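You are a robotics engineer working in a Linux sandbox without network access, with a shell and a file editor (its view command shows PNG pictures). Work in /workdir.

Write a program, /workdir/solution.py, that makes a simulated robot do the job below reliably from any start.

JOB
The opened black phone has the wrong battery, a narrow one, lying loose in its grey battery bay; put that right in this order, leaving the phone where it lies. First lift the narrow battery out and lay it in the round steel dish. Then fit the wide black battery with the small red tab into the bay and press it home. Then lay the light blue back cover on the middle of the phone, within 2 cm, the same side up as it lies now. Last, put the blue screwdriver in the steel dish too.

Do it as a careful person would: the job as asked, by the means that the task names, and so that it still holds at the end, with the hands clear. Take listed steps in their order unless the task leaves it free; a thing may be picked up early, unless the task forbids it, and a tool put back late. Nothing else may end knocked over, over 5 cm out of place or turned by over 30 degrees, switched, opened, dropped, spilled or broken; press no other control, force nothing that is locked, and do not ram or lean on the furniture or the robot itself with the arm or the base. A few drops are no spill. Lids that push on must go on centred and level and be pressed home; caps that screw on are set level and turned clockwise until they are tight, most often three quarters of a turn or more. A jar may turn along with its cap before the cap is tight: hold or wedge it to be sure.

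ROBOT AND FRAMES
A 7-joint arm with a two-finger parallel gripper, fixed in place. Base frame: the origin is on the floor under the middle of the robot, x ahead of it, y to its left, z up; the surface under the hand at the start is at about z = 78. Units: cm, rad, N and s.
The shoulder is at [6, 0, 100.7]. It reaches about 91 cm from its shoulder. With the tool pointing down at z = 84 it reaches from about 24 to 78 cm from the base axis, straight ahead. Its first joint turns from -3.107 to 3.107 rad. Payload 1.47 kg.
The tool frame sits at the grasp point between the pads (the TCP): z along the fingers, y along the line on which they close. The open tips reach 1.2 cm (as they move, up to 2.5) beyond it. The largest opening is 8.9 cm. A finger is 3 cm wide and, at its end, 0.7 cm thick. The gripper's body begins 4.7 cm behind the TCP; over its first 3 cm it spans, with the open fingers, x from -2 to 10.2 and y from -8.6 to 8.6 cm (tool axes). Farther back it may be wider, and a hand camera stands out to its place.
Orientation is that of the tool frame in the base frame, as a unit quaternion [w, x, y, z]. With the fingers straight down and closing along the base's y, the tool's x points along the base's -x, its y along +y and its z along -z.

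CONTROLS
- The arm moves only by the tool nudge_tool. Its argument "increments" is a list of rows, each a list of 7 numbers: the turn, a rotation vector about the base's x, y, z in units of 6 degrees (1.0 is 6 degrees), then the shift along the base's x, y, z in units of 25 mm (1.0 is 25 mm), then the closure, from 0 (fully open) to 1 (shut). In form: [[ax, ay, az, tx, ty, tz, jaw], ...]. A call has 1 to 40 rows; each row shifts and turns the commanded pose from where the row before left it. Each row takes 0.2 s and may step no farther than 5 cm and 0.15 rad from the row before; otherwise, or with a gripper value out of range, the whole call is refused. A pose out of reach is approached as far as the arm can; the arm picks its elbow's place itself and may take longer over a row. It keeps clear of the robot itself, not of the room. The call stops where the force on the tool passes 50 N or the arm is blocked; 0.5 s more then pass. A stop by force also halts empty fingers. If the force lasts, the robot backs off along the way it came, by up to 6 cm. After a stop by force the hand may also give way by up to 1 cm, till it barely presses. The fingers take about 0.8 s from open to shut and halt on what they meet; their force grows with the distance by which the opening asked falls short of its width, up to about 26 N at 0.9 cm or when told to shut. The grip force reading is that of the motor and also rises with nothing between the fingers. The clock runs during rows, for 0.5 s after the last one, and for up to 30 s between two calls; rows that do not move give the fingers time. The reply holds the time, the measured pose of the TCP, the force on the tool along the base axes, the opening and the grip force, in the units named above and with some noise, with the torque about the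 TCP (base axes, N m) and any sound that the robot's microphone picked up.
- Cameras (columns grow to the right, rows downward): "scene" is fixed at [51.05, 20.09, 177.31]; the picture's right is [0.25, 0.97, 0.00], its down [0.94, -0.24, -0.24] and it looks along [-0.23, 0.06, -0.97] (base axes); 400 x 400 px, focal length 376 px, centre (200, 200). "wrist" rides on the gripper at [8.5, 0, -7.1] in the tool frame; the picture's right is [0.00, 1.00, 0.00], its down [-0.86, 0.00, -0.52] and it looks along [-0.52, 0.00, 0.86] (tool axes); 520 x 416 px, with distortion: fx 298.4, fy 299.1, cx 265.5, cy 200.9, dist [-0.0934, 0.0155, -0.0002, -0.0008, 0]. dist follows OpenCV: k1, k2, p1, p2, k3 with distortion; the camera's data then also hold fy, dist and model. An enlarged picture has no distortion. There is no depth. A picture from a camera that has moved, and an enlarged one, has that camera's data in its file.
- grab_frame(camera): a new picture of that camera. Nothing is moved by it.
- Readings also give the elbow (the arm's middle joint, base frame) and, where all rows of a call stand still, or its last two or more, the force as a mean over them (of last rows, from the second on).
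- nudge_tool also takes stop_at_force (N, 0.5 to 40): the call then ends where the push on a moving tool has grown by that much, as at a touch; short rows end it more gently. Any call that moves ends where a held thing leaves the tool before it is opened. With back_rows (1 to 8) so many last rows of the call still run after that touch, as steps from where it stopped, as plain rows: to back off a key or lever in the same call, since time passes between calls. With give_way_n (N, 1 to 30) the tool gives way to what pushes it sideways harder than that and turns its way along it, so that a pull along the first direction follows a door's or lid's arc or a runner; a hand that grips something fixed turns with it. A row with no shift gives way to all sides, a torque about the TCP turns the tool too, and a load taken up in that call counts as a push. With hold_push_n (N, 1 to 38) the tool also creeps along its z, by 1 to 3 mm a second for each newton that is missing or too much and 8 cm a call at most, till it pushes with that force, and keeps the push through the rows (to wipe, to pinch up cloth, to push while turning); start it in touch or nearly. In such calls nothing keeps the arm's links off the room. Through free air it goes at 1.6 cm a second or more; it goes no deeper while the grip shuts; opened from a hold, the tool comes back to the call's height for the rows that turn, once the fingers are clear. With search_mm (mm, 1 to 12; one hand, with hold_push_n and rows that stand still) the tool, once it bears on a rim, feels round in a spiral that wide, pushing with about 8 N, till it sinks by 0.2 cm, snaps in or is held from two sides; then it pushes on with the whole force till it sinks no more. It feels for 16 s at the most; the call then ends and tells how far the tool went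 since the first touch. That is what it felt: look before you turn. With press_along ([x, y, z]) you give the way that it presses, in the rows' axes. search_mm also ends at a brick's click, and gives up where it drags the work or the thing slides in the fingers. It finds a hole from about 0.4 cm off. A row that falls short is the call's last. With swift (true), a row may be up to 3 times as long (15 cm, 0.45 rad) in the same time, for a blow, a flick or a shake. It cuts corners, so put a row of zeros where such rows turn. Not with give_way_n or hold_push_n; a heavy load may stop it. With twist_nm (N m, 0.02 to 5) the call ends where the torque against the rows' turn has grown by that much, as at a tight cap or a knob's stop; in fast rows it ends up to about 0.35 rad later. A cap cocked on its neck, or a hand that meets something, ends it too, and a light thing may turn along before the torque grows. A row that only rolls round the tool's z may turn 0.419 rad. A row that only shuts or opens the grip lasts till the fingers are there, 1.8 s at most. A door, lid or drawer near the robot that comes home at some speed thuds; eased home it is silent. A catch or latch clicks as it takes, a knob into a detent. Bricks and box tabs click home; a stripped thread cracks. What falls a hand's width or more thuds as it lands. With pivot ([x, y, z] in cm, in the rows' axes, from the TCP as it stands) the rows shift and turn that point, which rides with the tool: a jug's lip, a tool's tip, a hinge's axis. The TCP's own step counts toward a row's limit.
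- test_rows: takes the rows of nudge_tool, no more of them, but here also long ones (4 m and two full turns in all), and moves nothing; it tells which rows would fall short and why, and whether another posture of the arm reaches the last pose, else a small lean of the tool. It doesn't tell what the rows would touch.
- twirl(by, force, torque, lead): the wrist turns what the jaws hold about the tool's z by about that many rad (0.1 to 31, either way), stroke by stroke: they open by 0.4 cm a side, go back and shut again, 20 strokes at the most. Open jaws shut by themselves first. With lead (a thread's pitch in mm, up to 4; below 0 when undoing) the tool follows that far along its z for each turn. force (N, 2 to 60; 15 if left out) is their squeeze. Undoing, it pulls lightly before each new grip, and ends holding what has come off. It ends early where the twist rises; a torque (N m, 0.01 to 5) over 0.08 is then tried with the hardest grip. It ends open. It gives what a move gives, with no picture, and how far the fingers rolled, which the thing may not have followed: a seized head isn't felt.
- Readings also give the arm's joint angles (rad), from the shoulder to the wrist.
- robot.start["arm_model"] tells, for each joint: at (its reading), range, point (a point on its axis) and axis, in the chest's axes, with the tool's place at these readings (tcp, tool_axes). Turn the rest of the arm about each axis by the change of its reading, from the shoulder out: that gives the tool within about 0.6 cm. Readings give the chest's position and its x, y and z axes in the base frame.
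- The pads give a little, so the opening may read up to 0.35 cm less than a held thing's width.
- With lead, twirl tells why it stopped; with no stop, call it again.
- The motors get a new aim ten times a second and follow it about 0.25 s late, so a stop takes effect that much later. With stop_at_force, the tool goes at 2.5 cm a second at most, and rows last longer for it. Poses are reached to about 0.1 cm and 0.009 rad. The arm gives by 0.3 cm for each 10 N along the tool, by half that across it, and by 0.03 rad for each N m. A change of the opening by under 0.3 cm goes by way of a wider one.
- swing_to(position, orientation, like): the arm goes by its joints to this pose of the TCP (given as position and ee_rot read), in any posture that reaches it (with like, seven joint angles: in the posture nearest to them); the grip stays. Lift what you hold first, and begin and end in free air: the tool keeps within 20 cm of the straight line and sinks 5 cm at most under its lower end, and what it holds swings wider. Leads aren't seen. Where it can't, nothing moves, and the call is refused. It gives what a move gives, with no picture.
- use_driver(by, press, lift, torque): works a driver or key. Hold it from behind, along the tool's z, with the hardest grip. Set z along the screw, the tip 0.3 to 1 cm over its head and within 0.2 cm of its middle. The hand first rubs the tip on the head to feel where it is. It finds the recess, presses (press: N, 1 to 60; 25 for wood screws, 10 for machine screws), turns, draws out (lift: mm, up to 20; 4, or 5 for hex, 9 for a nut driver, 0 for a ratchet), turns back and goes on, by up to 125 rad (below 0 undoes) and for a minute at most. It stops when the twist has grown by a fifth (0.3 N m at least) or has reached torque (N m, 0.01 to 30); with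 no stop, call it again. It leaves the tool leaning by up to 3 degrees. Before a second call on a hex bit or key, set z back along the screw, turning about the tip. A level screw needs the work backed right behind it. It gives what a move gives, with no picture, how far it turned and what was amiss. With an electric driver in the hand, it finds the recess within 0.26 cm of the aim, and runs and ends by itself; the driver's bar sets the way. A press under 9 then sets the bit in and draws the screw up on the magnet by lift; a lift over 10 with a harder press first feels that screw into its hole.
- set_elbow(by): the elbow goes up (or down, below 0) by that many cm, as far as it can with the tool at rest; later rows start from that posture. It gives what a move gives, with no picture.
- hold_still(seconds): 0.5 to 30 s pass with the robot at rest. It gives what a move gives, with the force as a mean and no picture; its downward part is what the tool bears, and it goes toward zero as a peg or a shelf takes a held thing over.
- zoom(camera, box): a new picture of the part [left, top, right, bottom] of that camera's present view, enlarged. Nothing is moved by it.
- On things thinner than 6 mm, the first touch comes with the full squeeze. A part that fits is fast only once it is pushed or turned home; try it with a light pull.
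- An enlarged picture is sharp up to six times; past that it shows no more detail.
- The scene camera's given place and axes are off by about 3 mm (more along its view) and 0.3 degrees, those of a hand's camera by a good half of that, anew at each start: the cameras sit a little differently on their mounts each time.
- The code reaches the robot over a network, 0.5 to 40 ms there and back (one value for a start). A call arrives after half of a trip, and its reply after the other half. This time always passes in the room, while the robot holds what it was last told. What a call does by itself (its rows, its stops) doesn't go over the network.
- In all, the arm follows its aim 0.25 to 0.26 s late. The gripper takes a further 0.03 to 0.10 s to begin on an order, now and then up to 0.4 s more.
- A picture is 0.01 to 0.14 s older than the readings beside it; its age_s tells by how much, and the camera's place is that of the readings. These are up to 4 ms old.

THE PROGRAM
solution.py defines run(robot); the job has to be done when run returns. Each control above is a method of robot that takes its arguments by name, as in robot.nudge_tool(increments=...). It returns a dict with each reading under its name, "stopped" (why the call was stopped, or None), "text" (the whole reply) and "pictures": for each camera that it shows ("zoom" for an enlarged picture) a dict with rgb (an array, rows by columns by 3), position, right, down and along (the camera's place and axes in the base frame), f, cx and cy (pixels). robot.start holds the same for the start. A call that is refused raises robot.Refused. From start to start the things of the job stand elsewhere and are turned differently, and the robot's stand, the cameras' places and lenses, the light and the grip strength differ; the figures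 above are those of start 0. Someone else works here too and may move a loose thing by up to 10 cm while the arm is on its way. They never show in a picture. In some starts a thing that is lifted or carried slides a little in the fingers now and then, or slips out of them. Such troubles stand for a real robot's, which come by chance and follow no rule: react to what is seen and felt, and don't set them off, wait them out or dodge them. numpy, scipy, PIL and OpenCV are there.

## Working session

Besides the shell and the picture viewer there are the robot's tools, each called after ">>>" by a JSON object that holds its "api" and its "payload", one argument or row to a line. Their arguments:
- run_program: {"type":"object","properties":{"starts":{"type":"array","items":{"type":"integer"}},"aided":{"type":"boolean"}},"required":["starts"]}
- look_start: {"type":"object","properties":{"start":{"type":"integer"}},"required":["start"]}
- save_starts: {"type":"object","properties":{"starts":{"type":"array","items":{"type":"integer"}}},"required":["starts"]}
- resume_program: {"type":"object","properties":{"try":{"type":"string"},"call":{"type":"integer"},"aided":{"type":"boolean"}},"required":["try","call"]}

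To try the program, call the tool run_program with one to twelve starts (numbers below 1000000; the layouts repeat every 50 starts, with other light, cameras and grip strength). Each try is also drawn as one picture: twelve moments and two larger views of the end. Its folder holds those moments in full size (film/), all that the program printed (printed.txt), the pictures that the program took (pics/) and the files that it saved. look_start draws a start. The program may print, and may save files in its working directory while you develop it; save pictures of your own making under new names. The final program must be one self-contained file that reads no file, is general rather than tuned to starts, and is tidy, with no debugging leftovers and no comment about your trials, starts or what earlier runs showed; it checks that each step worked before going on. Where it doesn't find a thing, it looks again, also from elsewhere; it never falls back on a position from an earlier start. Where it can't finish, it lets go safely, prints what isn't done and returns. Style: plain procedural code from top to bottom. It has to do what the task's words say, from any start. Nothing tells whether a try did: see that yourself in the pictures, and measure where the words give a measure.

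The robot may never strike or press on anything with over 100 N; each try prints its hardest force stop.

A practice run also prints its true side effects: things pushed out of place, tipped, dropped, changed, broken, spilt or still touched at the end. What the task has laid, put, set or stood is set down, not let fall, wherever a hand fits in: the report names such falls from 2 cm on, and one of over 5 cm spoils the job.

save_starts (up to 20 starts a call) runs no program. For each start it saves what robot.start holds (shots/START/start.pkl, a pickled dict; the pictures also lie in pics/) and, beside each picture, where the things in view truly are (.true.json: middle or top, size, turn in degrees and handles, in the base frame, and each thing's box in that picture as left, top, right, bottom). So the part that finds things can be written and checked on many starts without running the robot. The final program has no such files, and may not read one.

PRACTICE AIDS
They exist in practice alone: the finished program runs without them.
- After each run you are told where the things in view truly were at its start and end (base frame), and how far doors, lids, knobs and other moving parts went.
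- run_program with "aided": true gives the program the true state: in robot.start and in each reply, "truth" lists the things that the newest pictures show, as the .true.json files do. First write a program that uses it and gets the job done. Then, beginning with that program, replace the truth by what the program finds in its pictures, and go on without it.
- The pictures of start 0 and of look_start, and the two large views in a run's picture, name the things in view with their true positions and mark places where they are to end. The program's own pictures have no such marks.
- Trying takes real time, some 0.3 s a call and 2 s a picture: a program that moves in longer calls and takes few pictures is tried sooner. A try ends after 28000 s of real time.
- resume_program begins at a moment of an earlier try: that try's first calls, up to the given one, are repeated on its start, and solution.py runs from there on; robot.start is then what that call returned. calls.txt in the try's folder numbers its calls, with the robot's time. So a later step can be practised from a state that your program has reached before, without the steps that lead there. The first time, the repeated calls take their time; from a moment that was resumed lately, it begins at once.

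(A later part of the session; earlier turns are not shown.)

```bash
cd /workdir; wc -l dev/sol.py dev/dbg.py; sed -n 1,400p dev/sol.py
```

```text
  814 dev/sol.py
   56 dev/dbg.py
  870 total
"""Swap the phone's battery, lay the back cover on the phone and put the screwdriver in the dish.

Lengths are in cm, angles in rad. A thing's own x runs along its length. A tool attitude is
(yaw, pitch, roll): yaw is the heading of the camera's side of the hand, pitch tips the fingers
toward that side, roll tips them sideways.
"""
import cv2
import numpy as np
from scipy.spatial.transform import Rotation

BENCH = 78.0
SHOULDER = np.array([6.0, 0.0, 100.7])
UP = np.array([0.0, 0.0, 1.0])
FLIP = np.diag([1.0, -1.0, -1.0])
FULL_OPENING = 8.88
CAMERA = np.array([8.5, 0.0, -7.1])     # the wrist camera in the tool frame
CAMERA_PITCH = 0.543                    # the pitch at which it looks straight down
LOOK_HEIGHT = 21.0
ATTEMPTS = 3

# Heights above the bench, and the battery bay in the phone's own axes.
BAY_FLOOR, PHONE_TOP, DISH_FLOOR, DISH_RIM = 0.26, 0.68, 0.4, 4.3
BAY_SHIFT, BAY_HALF = -0.86, (3.86, 3.2)

# Half length, half width and thickness.
SIZES = {"phone": (7.3, 3.6, PHONE_TOP), "narrow battery": (3.05, 1.77, 0.42),
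         "wide battery": (3.7, 3.06, 0.44), "cover": (7.55, 3.8, 0.6),
         "screwdriver": (5.6, 0.52, 1.04), "dish": (7.4, 7.4, DISH_RIM)}

# What the things look like from above, as patches (x from, x to, y from, y to, colour).
WOOD, DARK, LABEL, STEEL = (135, 95, 72), (50, 47, 49), (64, 61, 63), (150, 143, 143)
PRINT, RED, GOLD = (92, 88, 90), (215, 65, 70), (200, 140, 60)
SKY, NAVY = (130, 190, 222), (48, 46, 105)
NARROW = [(-3.05, 3.05, -1.77, 1.77, LABEL), (-1.05, 0.8, -1.5, 1.5, PRINT), (-1.75, -1.35, -1.45, 1.45, PRINT),
          (-2.8, -2.15, 1.0, 1.5, STEEL), (1.5, 2.35, -1.3, -0.9, STEEL),
          (2.5, 3.0, 0.8, 1.4, GOLD), (2.5, 3.0, -1.4, -0.8, GOLD)]
WIDE = [(-3.7, 3.7, -3.06, 3.06, LABEL), (-1.3, 0.9, -2.55, 2.55, PRINT), (-2.35, -1.65, -2.45, 2.45, PRINT),
        (1.4, 3.0, 0.1, 2.55, PRINT), (-3.45, -2.7, 1.8, 2.55, STEEL), (2.1, 2.85, -2.17, -1.7, STEEL),
        (-0.82, 0.0, 2.4, 3.08, RED), (3.4, 3.8, -2.22, -1.4, GOLD)]
PHONE = [(-7.3, 7.3, -3.6, 3.6, STEEL), (-7.1, 7.1, -3.42, 3.42, DARK),
         (-4.7, 3.0, -3.2, 3.2, STEEL), (3.2, 5.0, -2.7, -1.9, STEEL)]
FITTED = [(-4.7, 3.0, -3.2, 3.2, DARK)] + [(x0 + BAY_SHIFT, x1 + BAY_SHIFT, *rest) for x0, x1, *rest in WIDE]
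COVER = [(-7.55, 7.55, -3.8, 3.8, SKY), (2.3, 5.6, -2.1, 2.5, DARK)]
DRIVER = [(-5.6, -2.6, -0.1, 0.1, (200, 195, 195)), (-2.65, -2.0, -0.33, 0.33, NAVY),
          (-2.0, 5.6, -0.44, 0.44, NAVY), (1.5, 5.6, -0.53, 0.53, NAVY),
          (-2.38, -2.28, -0.33, 0.33, STEEL), (4.5, 4.62, -0.53, 0.53, STEEL)]
# The ways in which each thing may be seen: (patches, colour around it, width of that margin).
LOOKS = {"phone": [(PHONE + NARROW, WOOD, 1.0), (PHONE, WOOD, 1.0), (PHONE + FITTED, WOOD, 1.0)],
         "narrow battery": [(NARROW, WOOD, 1.0), (NARROW, STEEL, 0.6), (NARROW, LABEL, -0.1)],
         "wide battery": [(WIDE, WOOD, 1.0), (WIDE, LABEL, -0.1)],
         "cover": [(COVER, WOOD, 1.0)],
         "screwdriver": [(DRIVER, WOOD, 1.0), (DRIVER, STEEL, 0.6)],
         "dish": [([], WOOD, 1.0)]}


class Setback(Exception):
    """A step did not go as planned and has to be begun again."""


# ---------------------------------------------------------------- geometry

def axes(yaw):
    return np.array([np.cos(yaw), np.sin(yaw)]), np.array([-np.sin(yaw), np.cos(yaw)])


def distance(a, b):
    return float(np.linalg.norm(np.subtract(a, b)))


def bearing(point):
    return np.arctan2(point[1] - SHOULDER[1], point[0] - SHOULDER[0])


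def nearest(angle, wish, period=np.pi):
    """The angle, changed by whole periods, that lies nearest to the wish."""
    return wish + (angle - wish + period / 2) % period - period / 2


def orientation(attitude):
    yaw, pitch, roll = attitude
    return Rotation.from_euler("ZXY", [yaw, roll, -pitch]).as_matrix() @ FLIP


def tip_reach(opening):
    """How far the fingertips reach beyond the TCP at this opening."""
    return float(np.interp(opening, [0, 1.0, 1.8, 2.7, 3.6, 4.45, 5.3, 6.2, 7.1, 8.0, 8.88],
                           [2.45, 2.52, 2.54, 2.53, 2.48, 2.38, 2.25, 2.07, 1.86, 1.58, 1.23]))


def tip_depth(frame, opening):
    """How far the lowest corner of the fingertips lies below the TCP."""
    return np.abs(frame[2]) @ [1.5, opening / 2 + 0.7, tip_reach(opening)]


def within_reach(tip, frame):
    """Whether the arm can bring its fingertips to this point without being stretched."""
    flange = tip - 27.2 * frame[:, 2] - SHOULDER
    along = flange @ frame[:, 2]
    return np.hypot(along, np.sqrt(flange @ flange - along ** 2) - 7.6) < 63.6


# ---------------------------------------------------------------- pictures

def project(pic, points):
    rays = np.asarray(points, float) - pic["position"]
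    depth = np.maximum(rays @ pic["along"], 1e-3)
    x, y = rays @ pic["right"] / depth, rays @ pic["down"] / depth
    if "dist" in pic:
        r2 = np.minimum(x * x + y * y, 2.0)
        gain = 1 + pic["dist"][0] * r2 + pic["dist"][1] * r2 * r2
        x, y = x * gain, y * gain
    return pic["cx"] + pic["f"] * x, pic["cy"] + pic.get("fy", pic["f"]) * y


def ticks(half, px):
    count = int(round(half / px))
    return np.arange(-count, count + 1) * px


def plane(xy, yaw, z, xs, ys):
    """A level grid of points around xy, its columns running along yaw."""
    ex, ey = axes(yaw)
    flat = xy + xs[None, :, None] * ex + ys[:, None, None] * ey
    return np.dstack([flat, np.full(flat.shape[:2], z)])


def sample(pic, image, points):
    u, v = project(pic, points)
    return cv2.remap(image, np.float32(u - 0.5), np.float32(v - 0.5), cv2.INTER_LINEAR,
                     borderMode=cv2.BORDER_CONSTANT, borderValue=cv2.mean(image))


def features(rgb, name, blur):
    """Brightness and two colour contrasts, as logarithms so that the light hardly matters.

    The dish mirrors its surroundings, so it is told by its lack of colour alone.
    """
    r, g, b = np.moveaxis(np.log(np.float32(rgb) + 15), -1, 0)
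    light = 0.1 if name == "dish" else 1.0
    image = np.dstack([light * (r + g + b) / 3, 1.5 * (r - b), 2 * g - r - b])
    return cv2.GaussianBlur(np.float32(image), (0, 0), blur)


def picture_features(pic, name, px):
    return features(pic["rgb"], name, max(0.6, 0.5 * px * pic["f"] / (pic["position"][2] - BENCH)))


def drawing(name, look, px, extra=0.0):
    """The features that a thing and the margin around it are expected to have."""
    patches, ground, margin = look
    half_x, half_y, _ = SIZES[name]
    x, y = np.meshgrid(ticks(half_x + margin + extra, px), ticks(half_y + margin + extra, px))
    rgb = np.zeros(x.shape + (3,)) + ground
    for x0, x1, y0, y1, colour in patches:
        part = (np.clip(np.minimum(x - x0, x1 - x) / px + 0.5, 0, 1)
                * np.clip(np.minimum(y - y0, y1 - y) / px + 0.5, 0, 1))[..., None]
        rgb = rgb * (1 - part) + part * colour
    if name == "dish":
        rgb[np.hypot(x, y) < half_x] = STEEL
    return features(rgb, name, 0.7)


def face_height(name):
    return SIZES[name][2] * (0.5 if name == "screwdriver" else 1.0)


def match(pic, name, looks, xy, span, px, yaws, floor=BENCH):
    """The places within span of xy that look most like the thing, best first."""
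    image = picture_features(pic, name, px)
    models = [drawing(name, look, px) for look in looks]
    xs, ys = ticks(SIZES[name][0] + 1 + span, px), ticks(SIZES[name][1] + 1 + span, px)
    hits = []
    for yaw in [0.0] if name == "dish" else yaws:
        view = sample(pic, image, plane(xy, yaw, floor + face_height(name), xs, ys))
        ex, ey = axes(yaw)
        for look, model in zip(looks, models):
            rows, columns = model.shape[:2]
            for turn, shape in ((0.0, model), (np.pi, model[::-1, ::-1].copy())):
                scores = cv2.matchTemplate(view, shape, cv2.TM_CCOEFF_NORMED)
                for _ in range(3):
                    _, score, _, (i, j) = cv2.minMaxLoc(scores)
                    cv2.circle(scores, (i, j), int(4 / px), -1, -1)
                    hits.append({"score": score, "yaw": yaw + turn, "look": look, "floor": floor,
                                 "xy": xy + xs[i + columns // 2] * ex + ys[j + rows // 2] * ey})
    best = []
    for hit in sorted(hits, key=lambda h: -h["score"]):
        if len(best) < 3 and all(distance(hit["xy"], other["xy"]) > 4 for other in best):
            best.append(hit)
    return best


def scan(pic, name):
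    """Likely places of a thing anywhere in the picture and within the arm's reach."""
    steps = (BENCH - pic["position"][2]) / pic["along"][2]
    middle = (pic["position"] + steps * pic["along"])[:2]
    px = 0.55 if SIZES[name][0] > 7 else 0.35
    hits = match(pic, name, LOOKS[name], middle, min(steps, 55), px, np.radians(np.arange(0, 180, 9)))
    return [h for h in hits if h["score"] > 0.6 and 22 < distance(h["xy"], SHOULDER[:2]) < 92]


def has_marks(pic, name, hit):
    """Whether a battery shows its red tab or its gold contacts where they belong."""
    image = features(pic["rgb"], name, 1.0)
    z = hit["floor"] + face_height(name)

    def warmth(x, y):
        spot = plane(hit["xy"], hit["yaw"], z, x + ticks(0.15, 0.05), y + ticks(0.15, 0.05))
        return np.median(sample(pic, image, spot)[..., 1])

    marks = {"narrow battery": [(2.75, 1.1), (2.75, -1.1)], "wide battery": [(-0.4, 2.7)]}
    return all(warmth(x, y) > warmth(0, 0) + 0.6 for x, y in marks.get(name, []))


def fit_rectangle(pic, xy, yaw, z, half, sign):
    """Fit the edges of a rectangle that is brighter (sign 1) or darker (-1) than its border."""
    px = 0.02
    image = cv2.GaussianBlur(sign * np.log(np.float32(pic["rgb"][..., 0]) + 30), (0, 0), 0.8)
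    grids = [ticks(h + 0.7, px) for h in half]
    for _ in range(4):
        view = sample(pic, image, plane(xy, yaw, z, *grids))
        shifts = np.zeros((2, 2))
        for axis, strips in enumerate((view, view.T)):
            along, across = grids[axis], grids[1 - axis]
            for part, side in enumerate((-1, 1)):
                band = (side * across > 0.6 * half[1 - axis]) & (side * across < 0.94 * half[1 - axis])
                slope = np.gradient(np.median(strips[band], axis=0))
                shift, size = np.meshgrid(ticks(0.45, 0.005), half[axis] * (1 + ticks(0.025, 0.002)))
                strength = (np.interp(shift - size, along, slope).clip(0)
                            * np.interp(shift + size, along, -slope).clip(0))
                if strength.max() < 1e-4:
                    raise Setback("an outline is not clear in the picture")
                shifts[axis, part] = shift.flat[strength.argmax()]
        ex, ey = axes(yaw)
        xy = xy + shifts[0].mean() * ex + shifts[1].mean() * ey
        yaw += (np.diff(shifts[1])[0] / half[0] - np.diff(shifts[0])[0] / half[1]) / 3.1
    return xy, yaw


def fit_bay(pic, phone):
    guess = phone["xy"] + BAY_SHIFT * axes(phone["yaw"])[0]
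    return fit_rectangle(pic, guess, phone["yaw"], BENCH + BAY_FLOOR, BAY_HALF, 1)


def picture(job, camera, spread=None):
    """A new picture; with spread, the middle of the wrist camera's view enlarged."""
    if spread:
        lens = job["robot"].start["pictures"][camera]
        u, v, half = lens["cx"], lens["cy"], spread * lens["f"]
        box = [int(u - 1.25 * half), int(v - half), int(u + 1.25 * half), int(v + half)]
        pic = job["robot"].zoom(camera=camera, box=box)["pictures"]["zoom"]
    else:
        pic = job["robot"].grab_frame(camera=camera)["pictures"][camera]
    pic = dict(pic)
    if camera == "wrist":
        pic["position"] = pic["position"] + job["bias"][0] * pic["right"] + job["bias"][1] * pic["down"]
    return pic


# ---------------------------------------------------------------- motion

def tool_pose(job):
    w, x, y, z = job["now"]["ee_rot"]
    return np.array(job["now"]["position"], float), Rotation.from_quat([x, y, z, w]).as_matrix()


def tool_attitude(job):
    position, frame = tool_pose(job)
    yaw, roll, pitch = Rotation.from_matrix(frame @ FLIP).as_euler("ZXY")
    return np.array([nearest(yaw, bearing(position), 2 * np.pi), -pitch, roll])


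def tip_height(job):
    position, frame = tool_pose(job)
    return position[2] - tip_depth(frame, job["now"]["width"])


def send(job, steps, force=None):
    """Run (turn, shift) steps; with force, stop at a touch and tell whether there was one."""
    jaw = np.clip(1 - job["opening"] / FULL_OPENING, 0, 1)
    rows = [[float(n) for n in (*np.degrees(turn) / 6, *np.divide(shift, 2.5), jaw)] for turn, shift in steps]
    options = {"stop_at_force": force} if force else {}
    job["view"] = None
    for first in range(0, len(rows), 40):
        now = job["now"] = job["robot"].nudge_tool(increments=rows[first:first + 40], **options)
        job["snapped"] |= any(line.startswith("heard") and "snap" in line for line in now["text"].splitlines())
        held = job["held"]
        if held and now["width"] < held["width"] - 0.45:
            job["held"] = None
            job["seen"][held["name"]] = {"xy": tool_pose(job)[0][:2]}
            raise Setback(f"the {held['name']} left the fingers")
        if now["stopped"]:
            if force:
                return True
            raise Setback(f"a move ended early: {now['stopped']}")
    return False


def rest(count):
    return [(np.zeros(3), np.zeros(3))] * count


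def move(job, position, attitude=None):
    """Go in a straight line, starting and ending gently; the wrist stays clear of its limits."""
    here, frame = tool_pose(job)
    first = tool_attitude(job)
    last = first.copy() if attitude is None else np.array(attitude, float)
    last[0] = nearest(last[0], bearing(position), 2 * np.pi)
    pace = 2.0 if job["held"] else 3.0
    count = int(max(distance(here, position) / pace, np.abs(last - first).sum() / 0.09)) + 1
    shares = 0.5 - 0.5 * np.cos(np.linspace(0, np.pi, count + 1))
    steps = []
    for before, share in zip(shares, shares[1:]):
        turned = orientation(first + share * (last - first))
        steps.append((Rotation.from_matrix(turned @ frame.T).as_rotvec(), (share - before) * (position - here)))
        frame = turned
    send(job, steps + rest(2))
    if distance(tool_pose(job)[0], position) > 0.8:
        raise Setback("the arm fell short of its aim")


def trim(job, position, attitude, tolerance):
    """Correct the pose until it is within the tolerance along each of the tool's axes."""
    for _ in range(12):
        here, frame = tool_pose(job)
        turn = Rotation.from_matrix(orientation(attitude) @ frame.T).as_rotvec()
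        if np.all(np.abs((position - here) @ frame) < tolerance) and np.linalg.norm(turn) < 0.008:
            return
        send(job, [(0.6 * turn, 0.6 * (position - here))] + rest(1))


def feel(job, shift, force=2.5, step=0.08):
    """Creep by this shift, and tell whether a touch ended the move."""
    count = int(np.linalg.norm(shift) / step) + 1
    return send(job, [(np.zeros(3), shift / count)] * count, force)


def set_opening(job, opening):
    if abs(job["opening"] - opening) > 0.01:
        job["opening"] = opening
        send(job, rest(3))


def rise(job, height):
    """Lift the hand straight up until the fingertips are at least this far above the bench."""
    lift = BENCH + height - tip_height(job)
    if lift > 0.2:
        move(job, tool_pose(job)[0] + lift * UP)


def travel(job, position, attitude):
    """Go to a pose with empty fingers, on a way that clears the dish and the clutter."""
    here = tool_pose(job)[0]
    level = BENCH + 7.0 + tip_depth(orientation(attitude), job["opening"])
    if distance(here[:2], position[:2]) > 7:
        rise(job, 7.0)
        if position[2] < level:
            move(job, np.append(position[:2], level), attitude)
    else:
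        rise(job, 3.0)
    move(job, position, attitude)


def unfold(job):
    """Bring the arm into its plain posture: elbow up, camera away from the base."""
    heading = bearing(tool_pose(job)[0])
    position = np.append(SHOULDER[:2] + 45 * axes(heading)[0], BENCH + 24)
    x, y, z, w = Rotation.from_matrix(orientation((heading, 0, 0))).as_quat()
    try:
        job["now"] = job["robot"].swing_to(position=position.tolist(), orientation=[w, x, y, z],
                                           like=[float(heading), 0.0, 0.0, 2.0, 0.0, 1.1, 0.0])
    except job["robot"].Refused:
        move(job, position, (heading, 0, 0))


# ---------------------------------------------------------------- finding things

def aim_camera(job, xy, height, turn=0.0):
    """Hold the wrist camera over xy; close to the base it has to look from farther out."""
    radius = distance(xy, SHOULDER[:2])
    pitch = CAMERA_PITCH * np.clip((radius - 22) / 12, 0, 1)
    attitude = (bearing(xy) + turn, pitch, 0.0)
    camera = np.append(xy + height * np.tan(CAMERA_PITCH - pitch) * axes(attitude[0])[0], BENCH + height)
    if tip_height(job) < BENCH + 3:
        rise(job, 3.0)
    job["opening"] = FULL_OPENING
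    travel(job, camera - orientation(attitude) @ CAMERA, attitude)


def look_down(job, name, xy, turn=0.0):
    """An enlarged picture from straight above xy; the last one serves if nothing moved since."""
    height = LOOK_HEIGHT + (DISH_RIM + 1 if in_dish(job, xy) or name == "dish" else 0.5)
    view = job["view"]
    if view is None or turn or distance(view["xy"], xy) > 1.5:
        aim_camera(job, xy, height, turn)
        job["view"] = {"xy": xy, "pic": picture(job, "wrist", 0.5)}
    return job["view"]["pic"]


def in_dish(job, xy, radius=6.5):
    return "dish" in job["seen"] and distance(job["seen"]["dish"]["xy"], xy) < radius
```

```bash
cd /workdir; sed -n 400,900p dev/sol.py
```

```text
    return "dish" in job["seen"] and distance(job["seen"]["dish"]["xy"], xy) < radius


def floor_under(job, name, xy):
    """The height of what a thing at xy lies on."""
    if name in ("phone", "dish"):
        return BENCH
    if in_dish(job, xy):
        return BENCH + DISH_FLOOR
    phone = job["seen"].get("phone")
    if phone:
        along, across = (np.array(axes(phone["yaw"])) @ (xy - phone["xy"]))
        if name == "narrow battery" and abs(along - BAY_SHIFT) < 1.2 and abs(across) < 1.5:
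            return BENCH + BAY_FLOOR
        if abs(along) < SIZES["phone"][0] and abs(across) < SIZES["phone"][1]:
            return BENCH + PHONE_TOP
    return BENCH


def identify(job, pic, name, xy):
    """The exact place of the thing in a close picture, or None."""
    floor = floor_under(job, name, xy)
    for rough in match(pic, name, LOOKS[name], xy, 8.0, 0.2, np.radians(np.arange(0, 180, 7.5)), floor):
        if rough["score"] < 0.45:
            break
        yaws = rough["yaw"] + np.radians(ticks(5, 1))
        span = 3.5 if name == "screwdriver" else 0.6
        hit = match(pic, name, [rough["look"]], rough["xy"], span, 0.08, yaws,
                    floor_under(job, name, rough["xy"]))[0]
        needed = 0.45 if name.endswith("battery") else 0.62
        if hit["score"] > needed and has_marks(pic, name, hit):
            return dict(hit, pic=pic)
    return None


def examine(job, name, xy):
    """Look for the thing around xy, moving the camera until it is right above it."""
    for _ in range(3):
        hit = identify(job, look_down(job, name, xy), name, xy)
        if hit is None or not 22 < distance(hit["xy"], SHOULDER[:2]) < 92:
            return None
        if distance(hit["xy"], job["view"]["xy"]) <= 1.5:
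            job["seen"][name] = hit
            return hit
        xy = hit["xy"]
    return None


def guesses(job, name):
    """Places to try: where the thing was last, then what both cameras show from several poses."""
    if name in job["seen"]:
        yield job["seen"][name]["xy"]
    heading = bearing(job["seen"].get("phone", {"xy": tool_pose(job)[0]})["xy"])
    for turn in (None, 0.0, -0.6, 0.6, -1.1):
        if turn is not None:
            aim_camera(job, SHOULDER[:2] + 58 * axes(heading + turn)[0], 42.0)
        hits = scan(picture(job, "wrist"), name) + scan(picture(job, "scene"), name)
        for hit in sorted(hits, key=lambda h: -h["score"])[:3]:
            yield hit["xy"]


def find(job, name):
    tried = []
    for xy in guesses(job, name):
        if all(distance(xy, other) > 3 for other in tried):
            tried.append(xy)
            hit = examine(job, name, xy)
            if hit:
                return hit
    raise Setback(f"the {name} is not to be seen")


def calibrate(job):
    """Measure the wrist camera's offset from two views of the bay with the hand turned."""
    phone = find(job, "phone")
    places, frames = [], []
    for turn in (-0.9, 0.9):
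        pic = look_down(job, "phone", phone["xy"] + BAY_SHIFT * axes(phone["yaw"])[0], turn)
        hit = identify(job, pic, "phone", phone["xy"])
        if hit is None:
            raise Setback("the phone is no longer where it was")
        places.append(fit_bay(pic, hit)[0])
        frames.append(np.column_stack([pic["right"][:2], pic["down"][:2]]))
    bias = job["bias"] + np.linalg.solve(frames[0] - frames[1], places[1] - places[0])
    if np.linalg.norm(bias) > 0.9:
        raise Setback("two views of the phone disagree")
    job["bias"], job["view"] = bias, None


def glimpse(job, pic, name, hit, span):
    """How far a thing lies from where it was seen, judged past the fingers and what they hold."""
    px, margin = 0.1, hit["look"][2]
    position, frame = tool_pose(job)
    opening = job["now"]["width"]
    points = plane(hit["xy"], hit["yaw"], hit["floor"] + face_height(name),
                   ticks(SIZES[name][0] + margin, px), ticks(SIZES[name][1] + margin, px))
    rays = (points - position) @ frame - CAMERA
    x, y, _ = np.moveaxis(CAMERA + rays * ((tip_reach(opening) - CAMERA[2]) / rays[..., 2:]), -1, 0)
    hidden = (x < 1.9) & (np.abs(y) > opening / 2 - 0.25)
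    if job["held"]:
        hidden |= (x < job["held"]["front"] + 0.8) & (np.abs(y) < opening / 2 + 0.4)
    u, v = project(pic, points)
    rows, columns = pic["rgb"].shape[:2]
    visible = ~hidden & (u > 2) & (u < columns - 2) & (v > 2) & (v < rows - 2)
    view = sample(pic, picture_features(pic, name, px), points)
    scores = cv2.matchTemplate(drawing(name, hit["look"], px, span), view, cv2.TM_CCOEFF_NORMED,
                               mask=np.uint8(visible))
    _, score, _, (i, j) = cv2.minMaxLoc(np.where(np.abs(scores) <= 1, scores, 0))
    if score < 0.45:
        raise Setback(f"the {name} is no longer where it was")
    return (np.array(scores.shape[::-1]) // 2 - (i, j)) * px @ np.array(axes(hit["yaw"]))


# ---------------------------------------------------------------- taking and laying down

def reachable_attitude(name, spot, yaw):
    """The most upright attitude that reaches the spot; only a round handle allows roll."""
    side = np.sign(axes(yaw)[1] @ (spot - SHOULDER[:2]))
    rolls = np.radians(np.arange(0, 34, 2)) if name == "screwdriver" else [0.0]
    options = [(yaw, pitch, side * roll) for roll in rolls for pitch in np.radians(np.arange(0, 48, 2))]
    for attitude in sorted(options, key=lambda a: a[1] + 2.5 * abs(a[2])):
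        if within_reach(np.append(spot, BENCH + 0.5), orientation(attitude)):
            return attitude
    raise Setback(f"the {name} is out of reach")


def take(job, name, hit, yaw, room, clearance, along=0.0):
    """Grip a thing across its width and lift it a little.

    The open fingers have this much room on each side, hold it at along from its middle, and
    end at the clearance above what it lies on.
    """
    half_length, half_width, thickness = SIZES[name]
    width, floor = 2 * half_width, hit["floor"]
    opening = min(width + 2 * room, FULL_OPENING)
    middle = np.append(hit["xy"], floor + thickness / 2)
    spot = hit["xy"] + along * axes(hit["yaw"])[0]
    attitude = reachable_attitude(name, spot, yaw)
    frame = orientation(attitude)
    corner = [-1.5 * min(attitude[1] / 0.2, 1), 0, tip_reach(width)]
    aim = np.append(spot, middle[2]) - frame @ corner

    def at(height, gap):
        return aim + frame[:, 2] * (height - aim[2] + tip_depth(frame, gap)) / frame[2, 2]

    travel(job, at(floor + thickness + 2.5, opening), attitude)
    set_opening(job, opening)
    move(job, at(floor + thickness + 1.5, opening), attitude)
    if np.linalg.norm(glimpse(job, picture(job, "wrist"), name, hit, 1.5)) > 0.55:
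        raise Setback(f"the {name} has moved")
    move(job, at(floor + thickness + 0.3, opening), attitude)
    trim(job, at(floor + thickness + 0.3, opening), attitude, [0.2, 0.08, 0.15])
    touched = feel(job, at(floor - 0.25, opening) - tool_pose(job)[0])
    ground = tip_height(job) if touched else floor
    if ground > floor + 0.46 * thickness:
        raise Setback(f"a finger came down on something beside the {name}")
    goal = at(ground + clearance if ground < floor + 0.15 else max(ground, floor + clearance), width)
    if (goal - tool_pose(job)[0])[2] > 0.02:
        send(job, [(np.zeros(3), goal - tool_pose(job)[0])] + rest(1))
        trim(job, goal, attitude, [0.2, 0.12, 0.04])
        sink = np.zeros(3)
    else:
        sink = frame[:, 2] * max((goal - tool_pose(job)[0]) @ frame[:, 2], 0)
    job["opening"] = max(width - 1.1, 0.0)
    send(job, [(np.zeros(3), sink)] + rest(4))
    if abs(job["now"]["width"] - width + 0.1) > 0.35 or job["now"]["grasp_force"] < 8:
        raise Setback(f"the fingers missed the {name}")
    position, frame = tool_pose(job)
    offset = (middle - position) @ frame * [1, 0, 1]
    job["held"] = {"name": name, "width": job["now"]["width"], "offset": offset, "attitude": attitude,
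                   "front": offset[0] + half_length, "home": middle[:2], "floor": floor}


def holding_pose(job, xy, height, attitude):
    """The TCP's place that puts the held thing's middle at xy and its underside at this height."""
    held = job["held"]
    return np.append(xy, height + SIZES[held["name"]][2] / 2) - orientation(attitude) @ held["offset"]


def carry(job, xy, yaw, height):
    """Bring the held thing over xy, this high above the bench, or higher if the dish is near."""
    here = tool_pose(job)[0]
    if any(in_dish(job, point, 10.5) for point in np.linspace(here[:2], xy, 30)):
        height = max(height, DISH_RIM + 1.2)
    attitude = (yaw, job["held"]["attitude"][1], 0.0)
    goal = holding_pose(job, xy, BENCH + height, attitude)
    if goal[2] > here[2] + 0.2:
        move(job, np.append(here[:2], goal[2]))
    move(job, goal, attitude)
    return attitude


def set_down(job, xy, floor, attitude, tolerance=0.2):
    """Lower the held thing until it is borne, open the fingers and draw them back."""
    above = holding_pose(job, xy, floor + 1.2, attitude)
    if tool_pose(job)[0][2] > above[2] + 0.5:
        touched = feel(job, above - tool_pose(job)[0], 4.0, 0.4)
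    else:
        touched = False
    if not touched:
        above = holding_pose(job, xy, floor + 0.6, attitude)
        move(job, above, attitude)
        trim(job, above, attitude, [tolerance, tolerance, 0.2])
        feel(job, -1.6 * UP, step=0.06)
    let_go(job)


def let_go(job):
    width = job["held"]["width"] if job["held"] else job["now"]["width"]
    job["held"] = None
    set_opening(job, min(width + 0.8, FULL_OPENING))
    rise(job, 3.0 + (DISH_RIM if in_dish(job, tool_pose(job)[0][:2], 9) else 0))


def lay_in_dish(job, yaw, side):
    """Lay the held thing in the dish, by side to the left of its middle, if it still stands there."""
    name, dish = job["held"]["name"], job["seen"]["dish"]
    for _ in range(3):
        xy = dish["xy"] + side * axes(yaw)[1]
        attitude = carry(job, xy, yaw, DISH_RIM + 1.2)
        shift = glimpse(job, picture(job, "wrist"), "dish", dish, 3.0)
        if np.linalg.norm(shift) < 1.0:
            job["seen"][name] = {"xy": xy}
            set_down(job, xy, BENCH + DISH_FLOOR, attitude)
            return
        dish["xy"] = dish["xy"] + shift
    raise Setback("the dish is no longer where it was")


def recover(job):
    """After a setback, lay a held thing back where it was taken and lift the hand clear."""
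    held = job["held"]
    if held:
        job["seen"][held["name"]] = {"xy": held["home"]}
        over = holding_pose(job, held["home"], held["floor"], held["attitude"])
        if distance(tool_pose(job)[0][:2], over[:2]) > 0.5:
            rise(job, 2.5)
            move(job, np.append(over[:2], tool_pose(job)[0][2]), held["attitude"])
        set_down(job, held["home"], held["floor"], held["attitude"])
    else:
        let_go(job)


# ---------------------------------------------------------------- the four steps

def lies_in_dish(job, name):
    hit = find(job, name)
    ends = [hit["xy"] + end * SIZES[name][0] * axes(hit["yaw"])[0] for end in (-1, 1)]
    return all(in_dish(job, end, 7.0) for end in ends)


def remove_narrow_battery(job):
    dish = find(job, "dish")
    if "narrow battery" not in job["seen"]:
        calibrate(job)
        job["seen"]["narrow battery"] = {"xy": find(job, "phone")["xy"]}
    if lies_in_dish(job, "narrow battery"):
        return
    hit = job["seen"]["narrow battery"]
    room = 0.33 if hit["floor"] > BENCH else 0.7
    take(job, "narrow battery", hit, nearest(hit["yaw"], bearing(hit["xy"])), room, 0.08)
    lay_in_dish(job, bearing(dish["xy"]), 2.1)
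    find(job, "dish")
    if not lies_in_dish(job, "narrow battery"):
        raise Setback("the narrow battery does not lie in the dish")


def label_shift(before, after, hit):
    """How far the held battery's label has moved in the wrist camera's view."""
    px, z = 0.02, hit["floor"] + SIZES["wide battery"][2]
    views = []
    for pic, margin in ((before, 0.0), (after, 0.4)):
        grey = np.log(np.float32(pic["rgb"]).mean(axis=2) + 15)
        grey = cv2.GaussianBlur(grey, (0, 0), 0.8) - cv2.GaussianBlur(grey, (0, 0), 4)
        views.append(sample(before, grey, plane(hit["xy"], hit["yaw"], z, ticks(3 + margin, px),
                                                ticks(2.2 + margin, px))))
    scores = cv2.matchTemplate(views[1], views[0], cv2.TM_CCOEFF_NORMED)
    _, score, _, place = cv2.minMaxLoc(scores)
    return px * distance(place, np.array(scores.shape[::-1]) // 2) if score > 0.5 else np.inf


def insert_battery(job, phone, bay, bay_yaw):
    """Carry the wide battery over the bay, contacts toward the board, and set it in."""
    hit = job["seen"]["wide battery"]
    if hit["floor"] == BENCH:
        hit["xy"], hit["yaw"] = fit_rectangle(hit["pic"], hit["xy"], hit["yaw"], BENCH + 0.44,
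                                              SIZES["wide battery"][:2], -1)
    turn = nearest(bay_yaw - hit["yaw"], 0, 2 * np.pi)
    yaw = nearest(hit["yaw"], (bearing(hit["xy"]) + bearing(bay) - turn) / 2)
    take(job, "wide battery", hit, yaw, 0.55, 0.15)
    gripped = picture(job, "wrist")
    attitude = carry(job, bay, yaw + turn, PHONE_TOP + 1.0)
    pic = picture(job, "wrist")
    if label_shift(gripped, pic, hit) > 0.07:
        raise Setback("the wide battery slid in the fingers")
    if np.linalg.norm(glimpse(job, pic, "phone", phone, 1.5)) > 0.55:
        raise Setback("the phone has moved")
    job["seen"]["wide battery"] = {"xy": bay}
    set_down(job, bay, BENCH + PHONE_TOP - 0.35, attitude, 0.04)


def press(job, xy, yaw, force):
    """Press on the battery with the fingertips."""
    attitude = (nearest(yaw, bearing(xy)), 0.0, 0.0)
    above = np.append(xy, BENCH + PHONE_TOP + tip_reach(2.5))
    travel(job, above + 2.5 * UP, attitude)
    set_opening(job, 2.5)
    move(job, above + 0.7 * UP, attitude)
    feel(job, -1.4 * UP, force, 0.06)
    height = tip_height(job) - BENCH
    rise(job, 3.0)
    return height


def fit_wide_battery(job):
    if "bay" not in job:
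        phone = find(job, "phone")
        job["bay"] = (phone, *fit_bay(phone["pic"], phone))
    phone, bay, bay_yaw = job["bay"]
    hit = find(job, "wide battery")
    if distance(hit["xy"], bay) > 0.5:
        try:
            insert_battery(job, phone, bay, bay_yaw)
        except Setback:
            del job["bay"]
            raise
    height = press(job, bay, bay_yaw, 8.0)
    hit = find(job, "wide battery")
    if not (job["snapped"] and height < PHONE_TOP + 0.15 and distance(hit["xy"], bay) < 0.3):
        raise Setback("the wide battery is not home")


def lay_cover(job):
    if not job.get("cover taken"):
        find(job, "phone")
    phone = job["seen"]["phone"]
    hit = find(job, "cover")
    if distance(hit["xy"], phone["xy"]) < 1.2:
        return
    yaw = nearest(hit["yaw"], bearing(hit["xy"]))
    take(job, "cover", hit, yaw, 0.7, 0.1)
    job["cover taken"] = True
    attitude = carry(job, phone["xy"], nearest(phone["yaw"], bearing(phone["xy"])), 2.5)
    job["seen"]["cover"] = {"xy": phone["xy"]}
    set_down(job, phone["xy"], BENCH + PHONE_TOP, attitude)
    if distance(find(job, "cover")["xy"], phone["xy"]) > 1.2:
        raise Setback("the cover does not lie on the middle of the phone")


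def handle_spot(hit):
    """Where along the handle the fingers have most room, and whether the cable is still near."""
    xs, ys = ticks(8, 0.1), ticks(1.9, 0.1)
    view = sample(hit["pic"], features(hit["pic"]["rgb"], "screwdriver", 1.0),
                  plane(hit["xy"], hit["yaw"], hit["floor"] + 0.3, xs, ys))
    beside = view[np.abs(ys) > 0.55]
    foreign = np.abs(beside - np.median(beside, axis=(0, 1)))[..., 1] > 0.4
    spots = np.arange(-0.5, 4.1, 0.25)
    crowding = np.array([foreign[:, np.abs(xs - spot) < 1.9].mean() for spot in spots])
    best = np.argmin(40 * crowding + 0.2 * np.abs(spots - 2.0))
    return spots[best], crowding[best] > 0.004


def stow_screwdriver(job):
    dish = find(job, "dish")
    battery = examine(job, "narrow battery", job["seen"]["narrow battery"]["xy"])
    if lies_in_dish(job, "screwdriver"):
        return
    hit = job["seen"]["screwdriver"]
    along, crowded = handle_spot(hit)
    take(job, "screwdriver", hit, nearest(hit["yaw"], bearing(hit["xy"])), 0.5, 0.3 if crowded else 0.08, along)
    yaw, side = bearing(dish["xy"]), 0.0
    if battery:
        yaw = nearest(battery["yaw"], yaw)
        side = -1.5 * np.sign(axes(yaw)[1] @ (battery["xy"] - dish["xy"]))
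    lay_in_dish(job, yaw, side)
    find(job, "dish")
    if not lies_in_dish(job, "screwdriver"):
        raise Setback("the screwdriver does not lie in the dish")


def carry_out(job, step):
    """Try a step until its own checks pass; tell whether they did."""
    for _ in range(ATTEMPTS):
        try:
            step(job)
            return True
        except (Setback, job["robot"].Refused) as trouble:
            print(f"Setback: {trouble}")
        for _ in range(3):
            try:
                recover(job)
                break
            except (Setback, job["robot"].Refused) as trouble:
                print(f"Setback while letting go: {trouble}")
    return False


def run(robot):
    job = {"robot": robot, "now": robot.start, "opening": FULL_OPENING, "held": None, "view": None,
           "seen": {}, "bias": np.zeros(2), "snapped": False}
    for name in ("phone", "wide battery", "cover", "screwdriver", "dish"):
        hits = scan(robot.start["pictures"]["scene"], name)
        if hits and hits[0]["score"] > 0.72:
            job["seen"][name] = hits[0]
    steps = [("narrow battery into the dish", remove_narrow_battery),
             ("wide battery pressed home", fit_wide_battery),
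             ("cover onto the phone", lay_cover),
             ("screwdriver into the dish", stow_screwdriver)]
    carry_out(job, unfold)
    for number, (title, step) in enumerate(steps):
        if not carry_out(job, step):
            print("Not done: " + "; ".join(title for title, _ in steps[number:]))
            break
        print(f"Done: {title}")
    carry_out(job, lambda job: rise(job, 15.0))
```

```bash
cd /workdir; cat dev/dbg.py; cat dev/mk.sh; cat dev/ed.py; cat dev/mont.py; ls runs
```

```text
# ---- debug wrapper
import sys as _sys, time as _time
_N={'phone':'opened phone','wide battery':'phone battery','cover':'phone back cover','screwdriver':'blue screwdriver','dish':'steel parts dish','narrow battery':'thin old battery'}
_T={}; _C=[0]; _G=globals()
def _r(x): return np.round(x,2).tolist()
class _Rob:
    def __init__(s,r): s._r=r; s.start=r.start; s.Refused=r.Refused
    def __getattr__(s,k):
        f=getattr(s._r,k)
        def g(**a):
            out=f(**a); _C[0]+=1
            for t in out.get('truth',[]): _T[t['name']]=t
            if k=='nudge_tool':
                h=[l for l in out['text'].split('\n') if l.startswith('heard')]
                if out['stopped'] or h: print(f'  [{_C[0]}] stop',(out['stopped'] or '')[:70],h,out['position'],out['width'],out['contact_force'])
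            return out
        return g
def _wrap(name,fn):
    old=_G[name]
    def new(*a,**k):
        out=old(*a,**k); fn(out,*a,**k); return out
    _G[name]=new
_D=[]
def _id(out,job,pic,name,xy):
    t=_T.get(_N[name]); _D.append(dict(pic=pic,name=name,xy=xy,truth=t,call=_C[0],seen={k:{a:b for a,b in v.items() if a!='pic'} for k,v in job['seen'].items()}))
    if out is None: print(f'  [{_C[0]}] identify',name,'NONE at',_r(xy),t and t['centre']); return
    e=(_r(out['xy']-t['centre'][:2]),round(float(np.degrees(out['yaw'])-t['yaw']-90+180)%360-180,1)) if t else ''
    print(f'  [{_C[0]}] identify',name,round(out['score'],2),LOOKS[name].index(out['look']),_r(out['xy']),e,round(out['floor'],2))
_wrap('identify',_id)
_wrap('fit_rectangle',lambda o,pic,xy,yaw,z,half,sign: print('    rect',sign,_r(o[0]),round(np.degrees(o[1]),2),'from',_r(xy)))
_wrap('calibrate',lambda o,job: print('    bias',_r(job['bias'])))
_wrap('glimpse',lambda o,job,pic,name,hit,span: print(f'  [{_C[0]}] glimpse',name,_r(o),_G.get('_score')))
_wrap('label_shift',lambda o,*a: print('    label shift',round(o,3)))
_wrap('handle_spot',lambda o,*a: print('    handle',o))
_wrap('take',lambda o,job,name,hit,*a: print(f'  [{_C[0]}] took',name,'tip',round(tip_height(job)-hit['floor'],2),job['now']['width'],job['now']['grasp_force'],_r(job['held']['offset']),_r(np.degrees(job['held']['attitude']))))
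def _pre(name,fn):
    old=_G[name]
    def new(*a,**k):
        fn(*a,**k); return old(*a,**k)
    _G[name]=new
def _lg(job):
    h=job['held']
    if h:
        p,f=tool_pose(job); c=p+f@h['offset']; t=_T.get(_N[h['name']])
        print(f'  [{_C[0]}] let go',h['name'],_r(c[:2]),'under',round(c[2]-SIZES[h['name']][2]/2,2),'tip',round(tip_height(job),2),t and (t['centre'],t['tilt']))
_pre('let_go',_lg)
_mt=cv2.minMaxLoc
def _mm(a):
    o=_mt(a); _G['_score']=round(o[1],2); return o
cv2.minMaxLoc=_mm
_run=run
def run(robot):
    t=_time.process_time()
    import pickle; _run(_Rob(robot)); pickle.dump(_D,open('ident.pkl','wb')); print('calls',_C[0],'cpu',round(_time.process_time()-t))
#!/bin/bash
cd /workdir; cat dev/sol.py dev/dbg.py "$@" > solution.py; python3 -c "import solution"
def edit(pairs,f='/workdir/dev/sol.py'):
    s=open(f).read()
    for a,b in pairs:
        assert s.count(a)==1,(s.count(a),a)
        s=s.replace(a,b)
    open(f,'w').write(s)
def between(a,b,new,f='/workdir/dev/sol.py'):
    s=open(f).read(); assert s.count(a)==1,(s.count(a),a); i=s.index(a); j=s.index(b,i+1)
    open(f,'w').write(s[:i]+new+s[j:])
import sys,cv2,numpy as np
out=sys.argv[1]; n=int(sys.argv[2]); fs=sys.argv[3:]
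ims=[cv2.imread(f) for f in fs]
H=max(i.shape[0] for i in ims);W=max(i.shape[1] for i in ims)
ims=[cv2.copyMakeBorder(i,0,H-i.shape[0],0,W-i.shape[1],0) for i in ims]
for i,f in zip(ims,fs): cv2.putText(i,'/'.join(f.split('/')[1::2])[-34:],(4,14),0,0.45,(0,255,255),1)
while len(ims)%n: ims.append(ims[0]*0)
cv2.imwrite(out,np.vstack([np.hstack(ims[i:i+n]) for i in range(0,len(ims),n)]))
002_start1
004_start0
005_start0
006_start3
007_start3
008_start23
008_start36
009_start0
```

```bash
cd /workdir; dev/mk.sh
```

```text
(no output)
```

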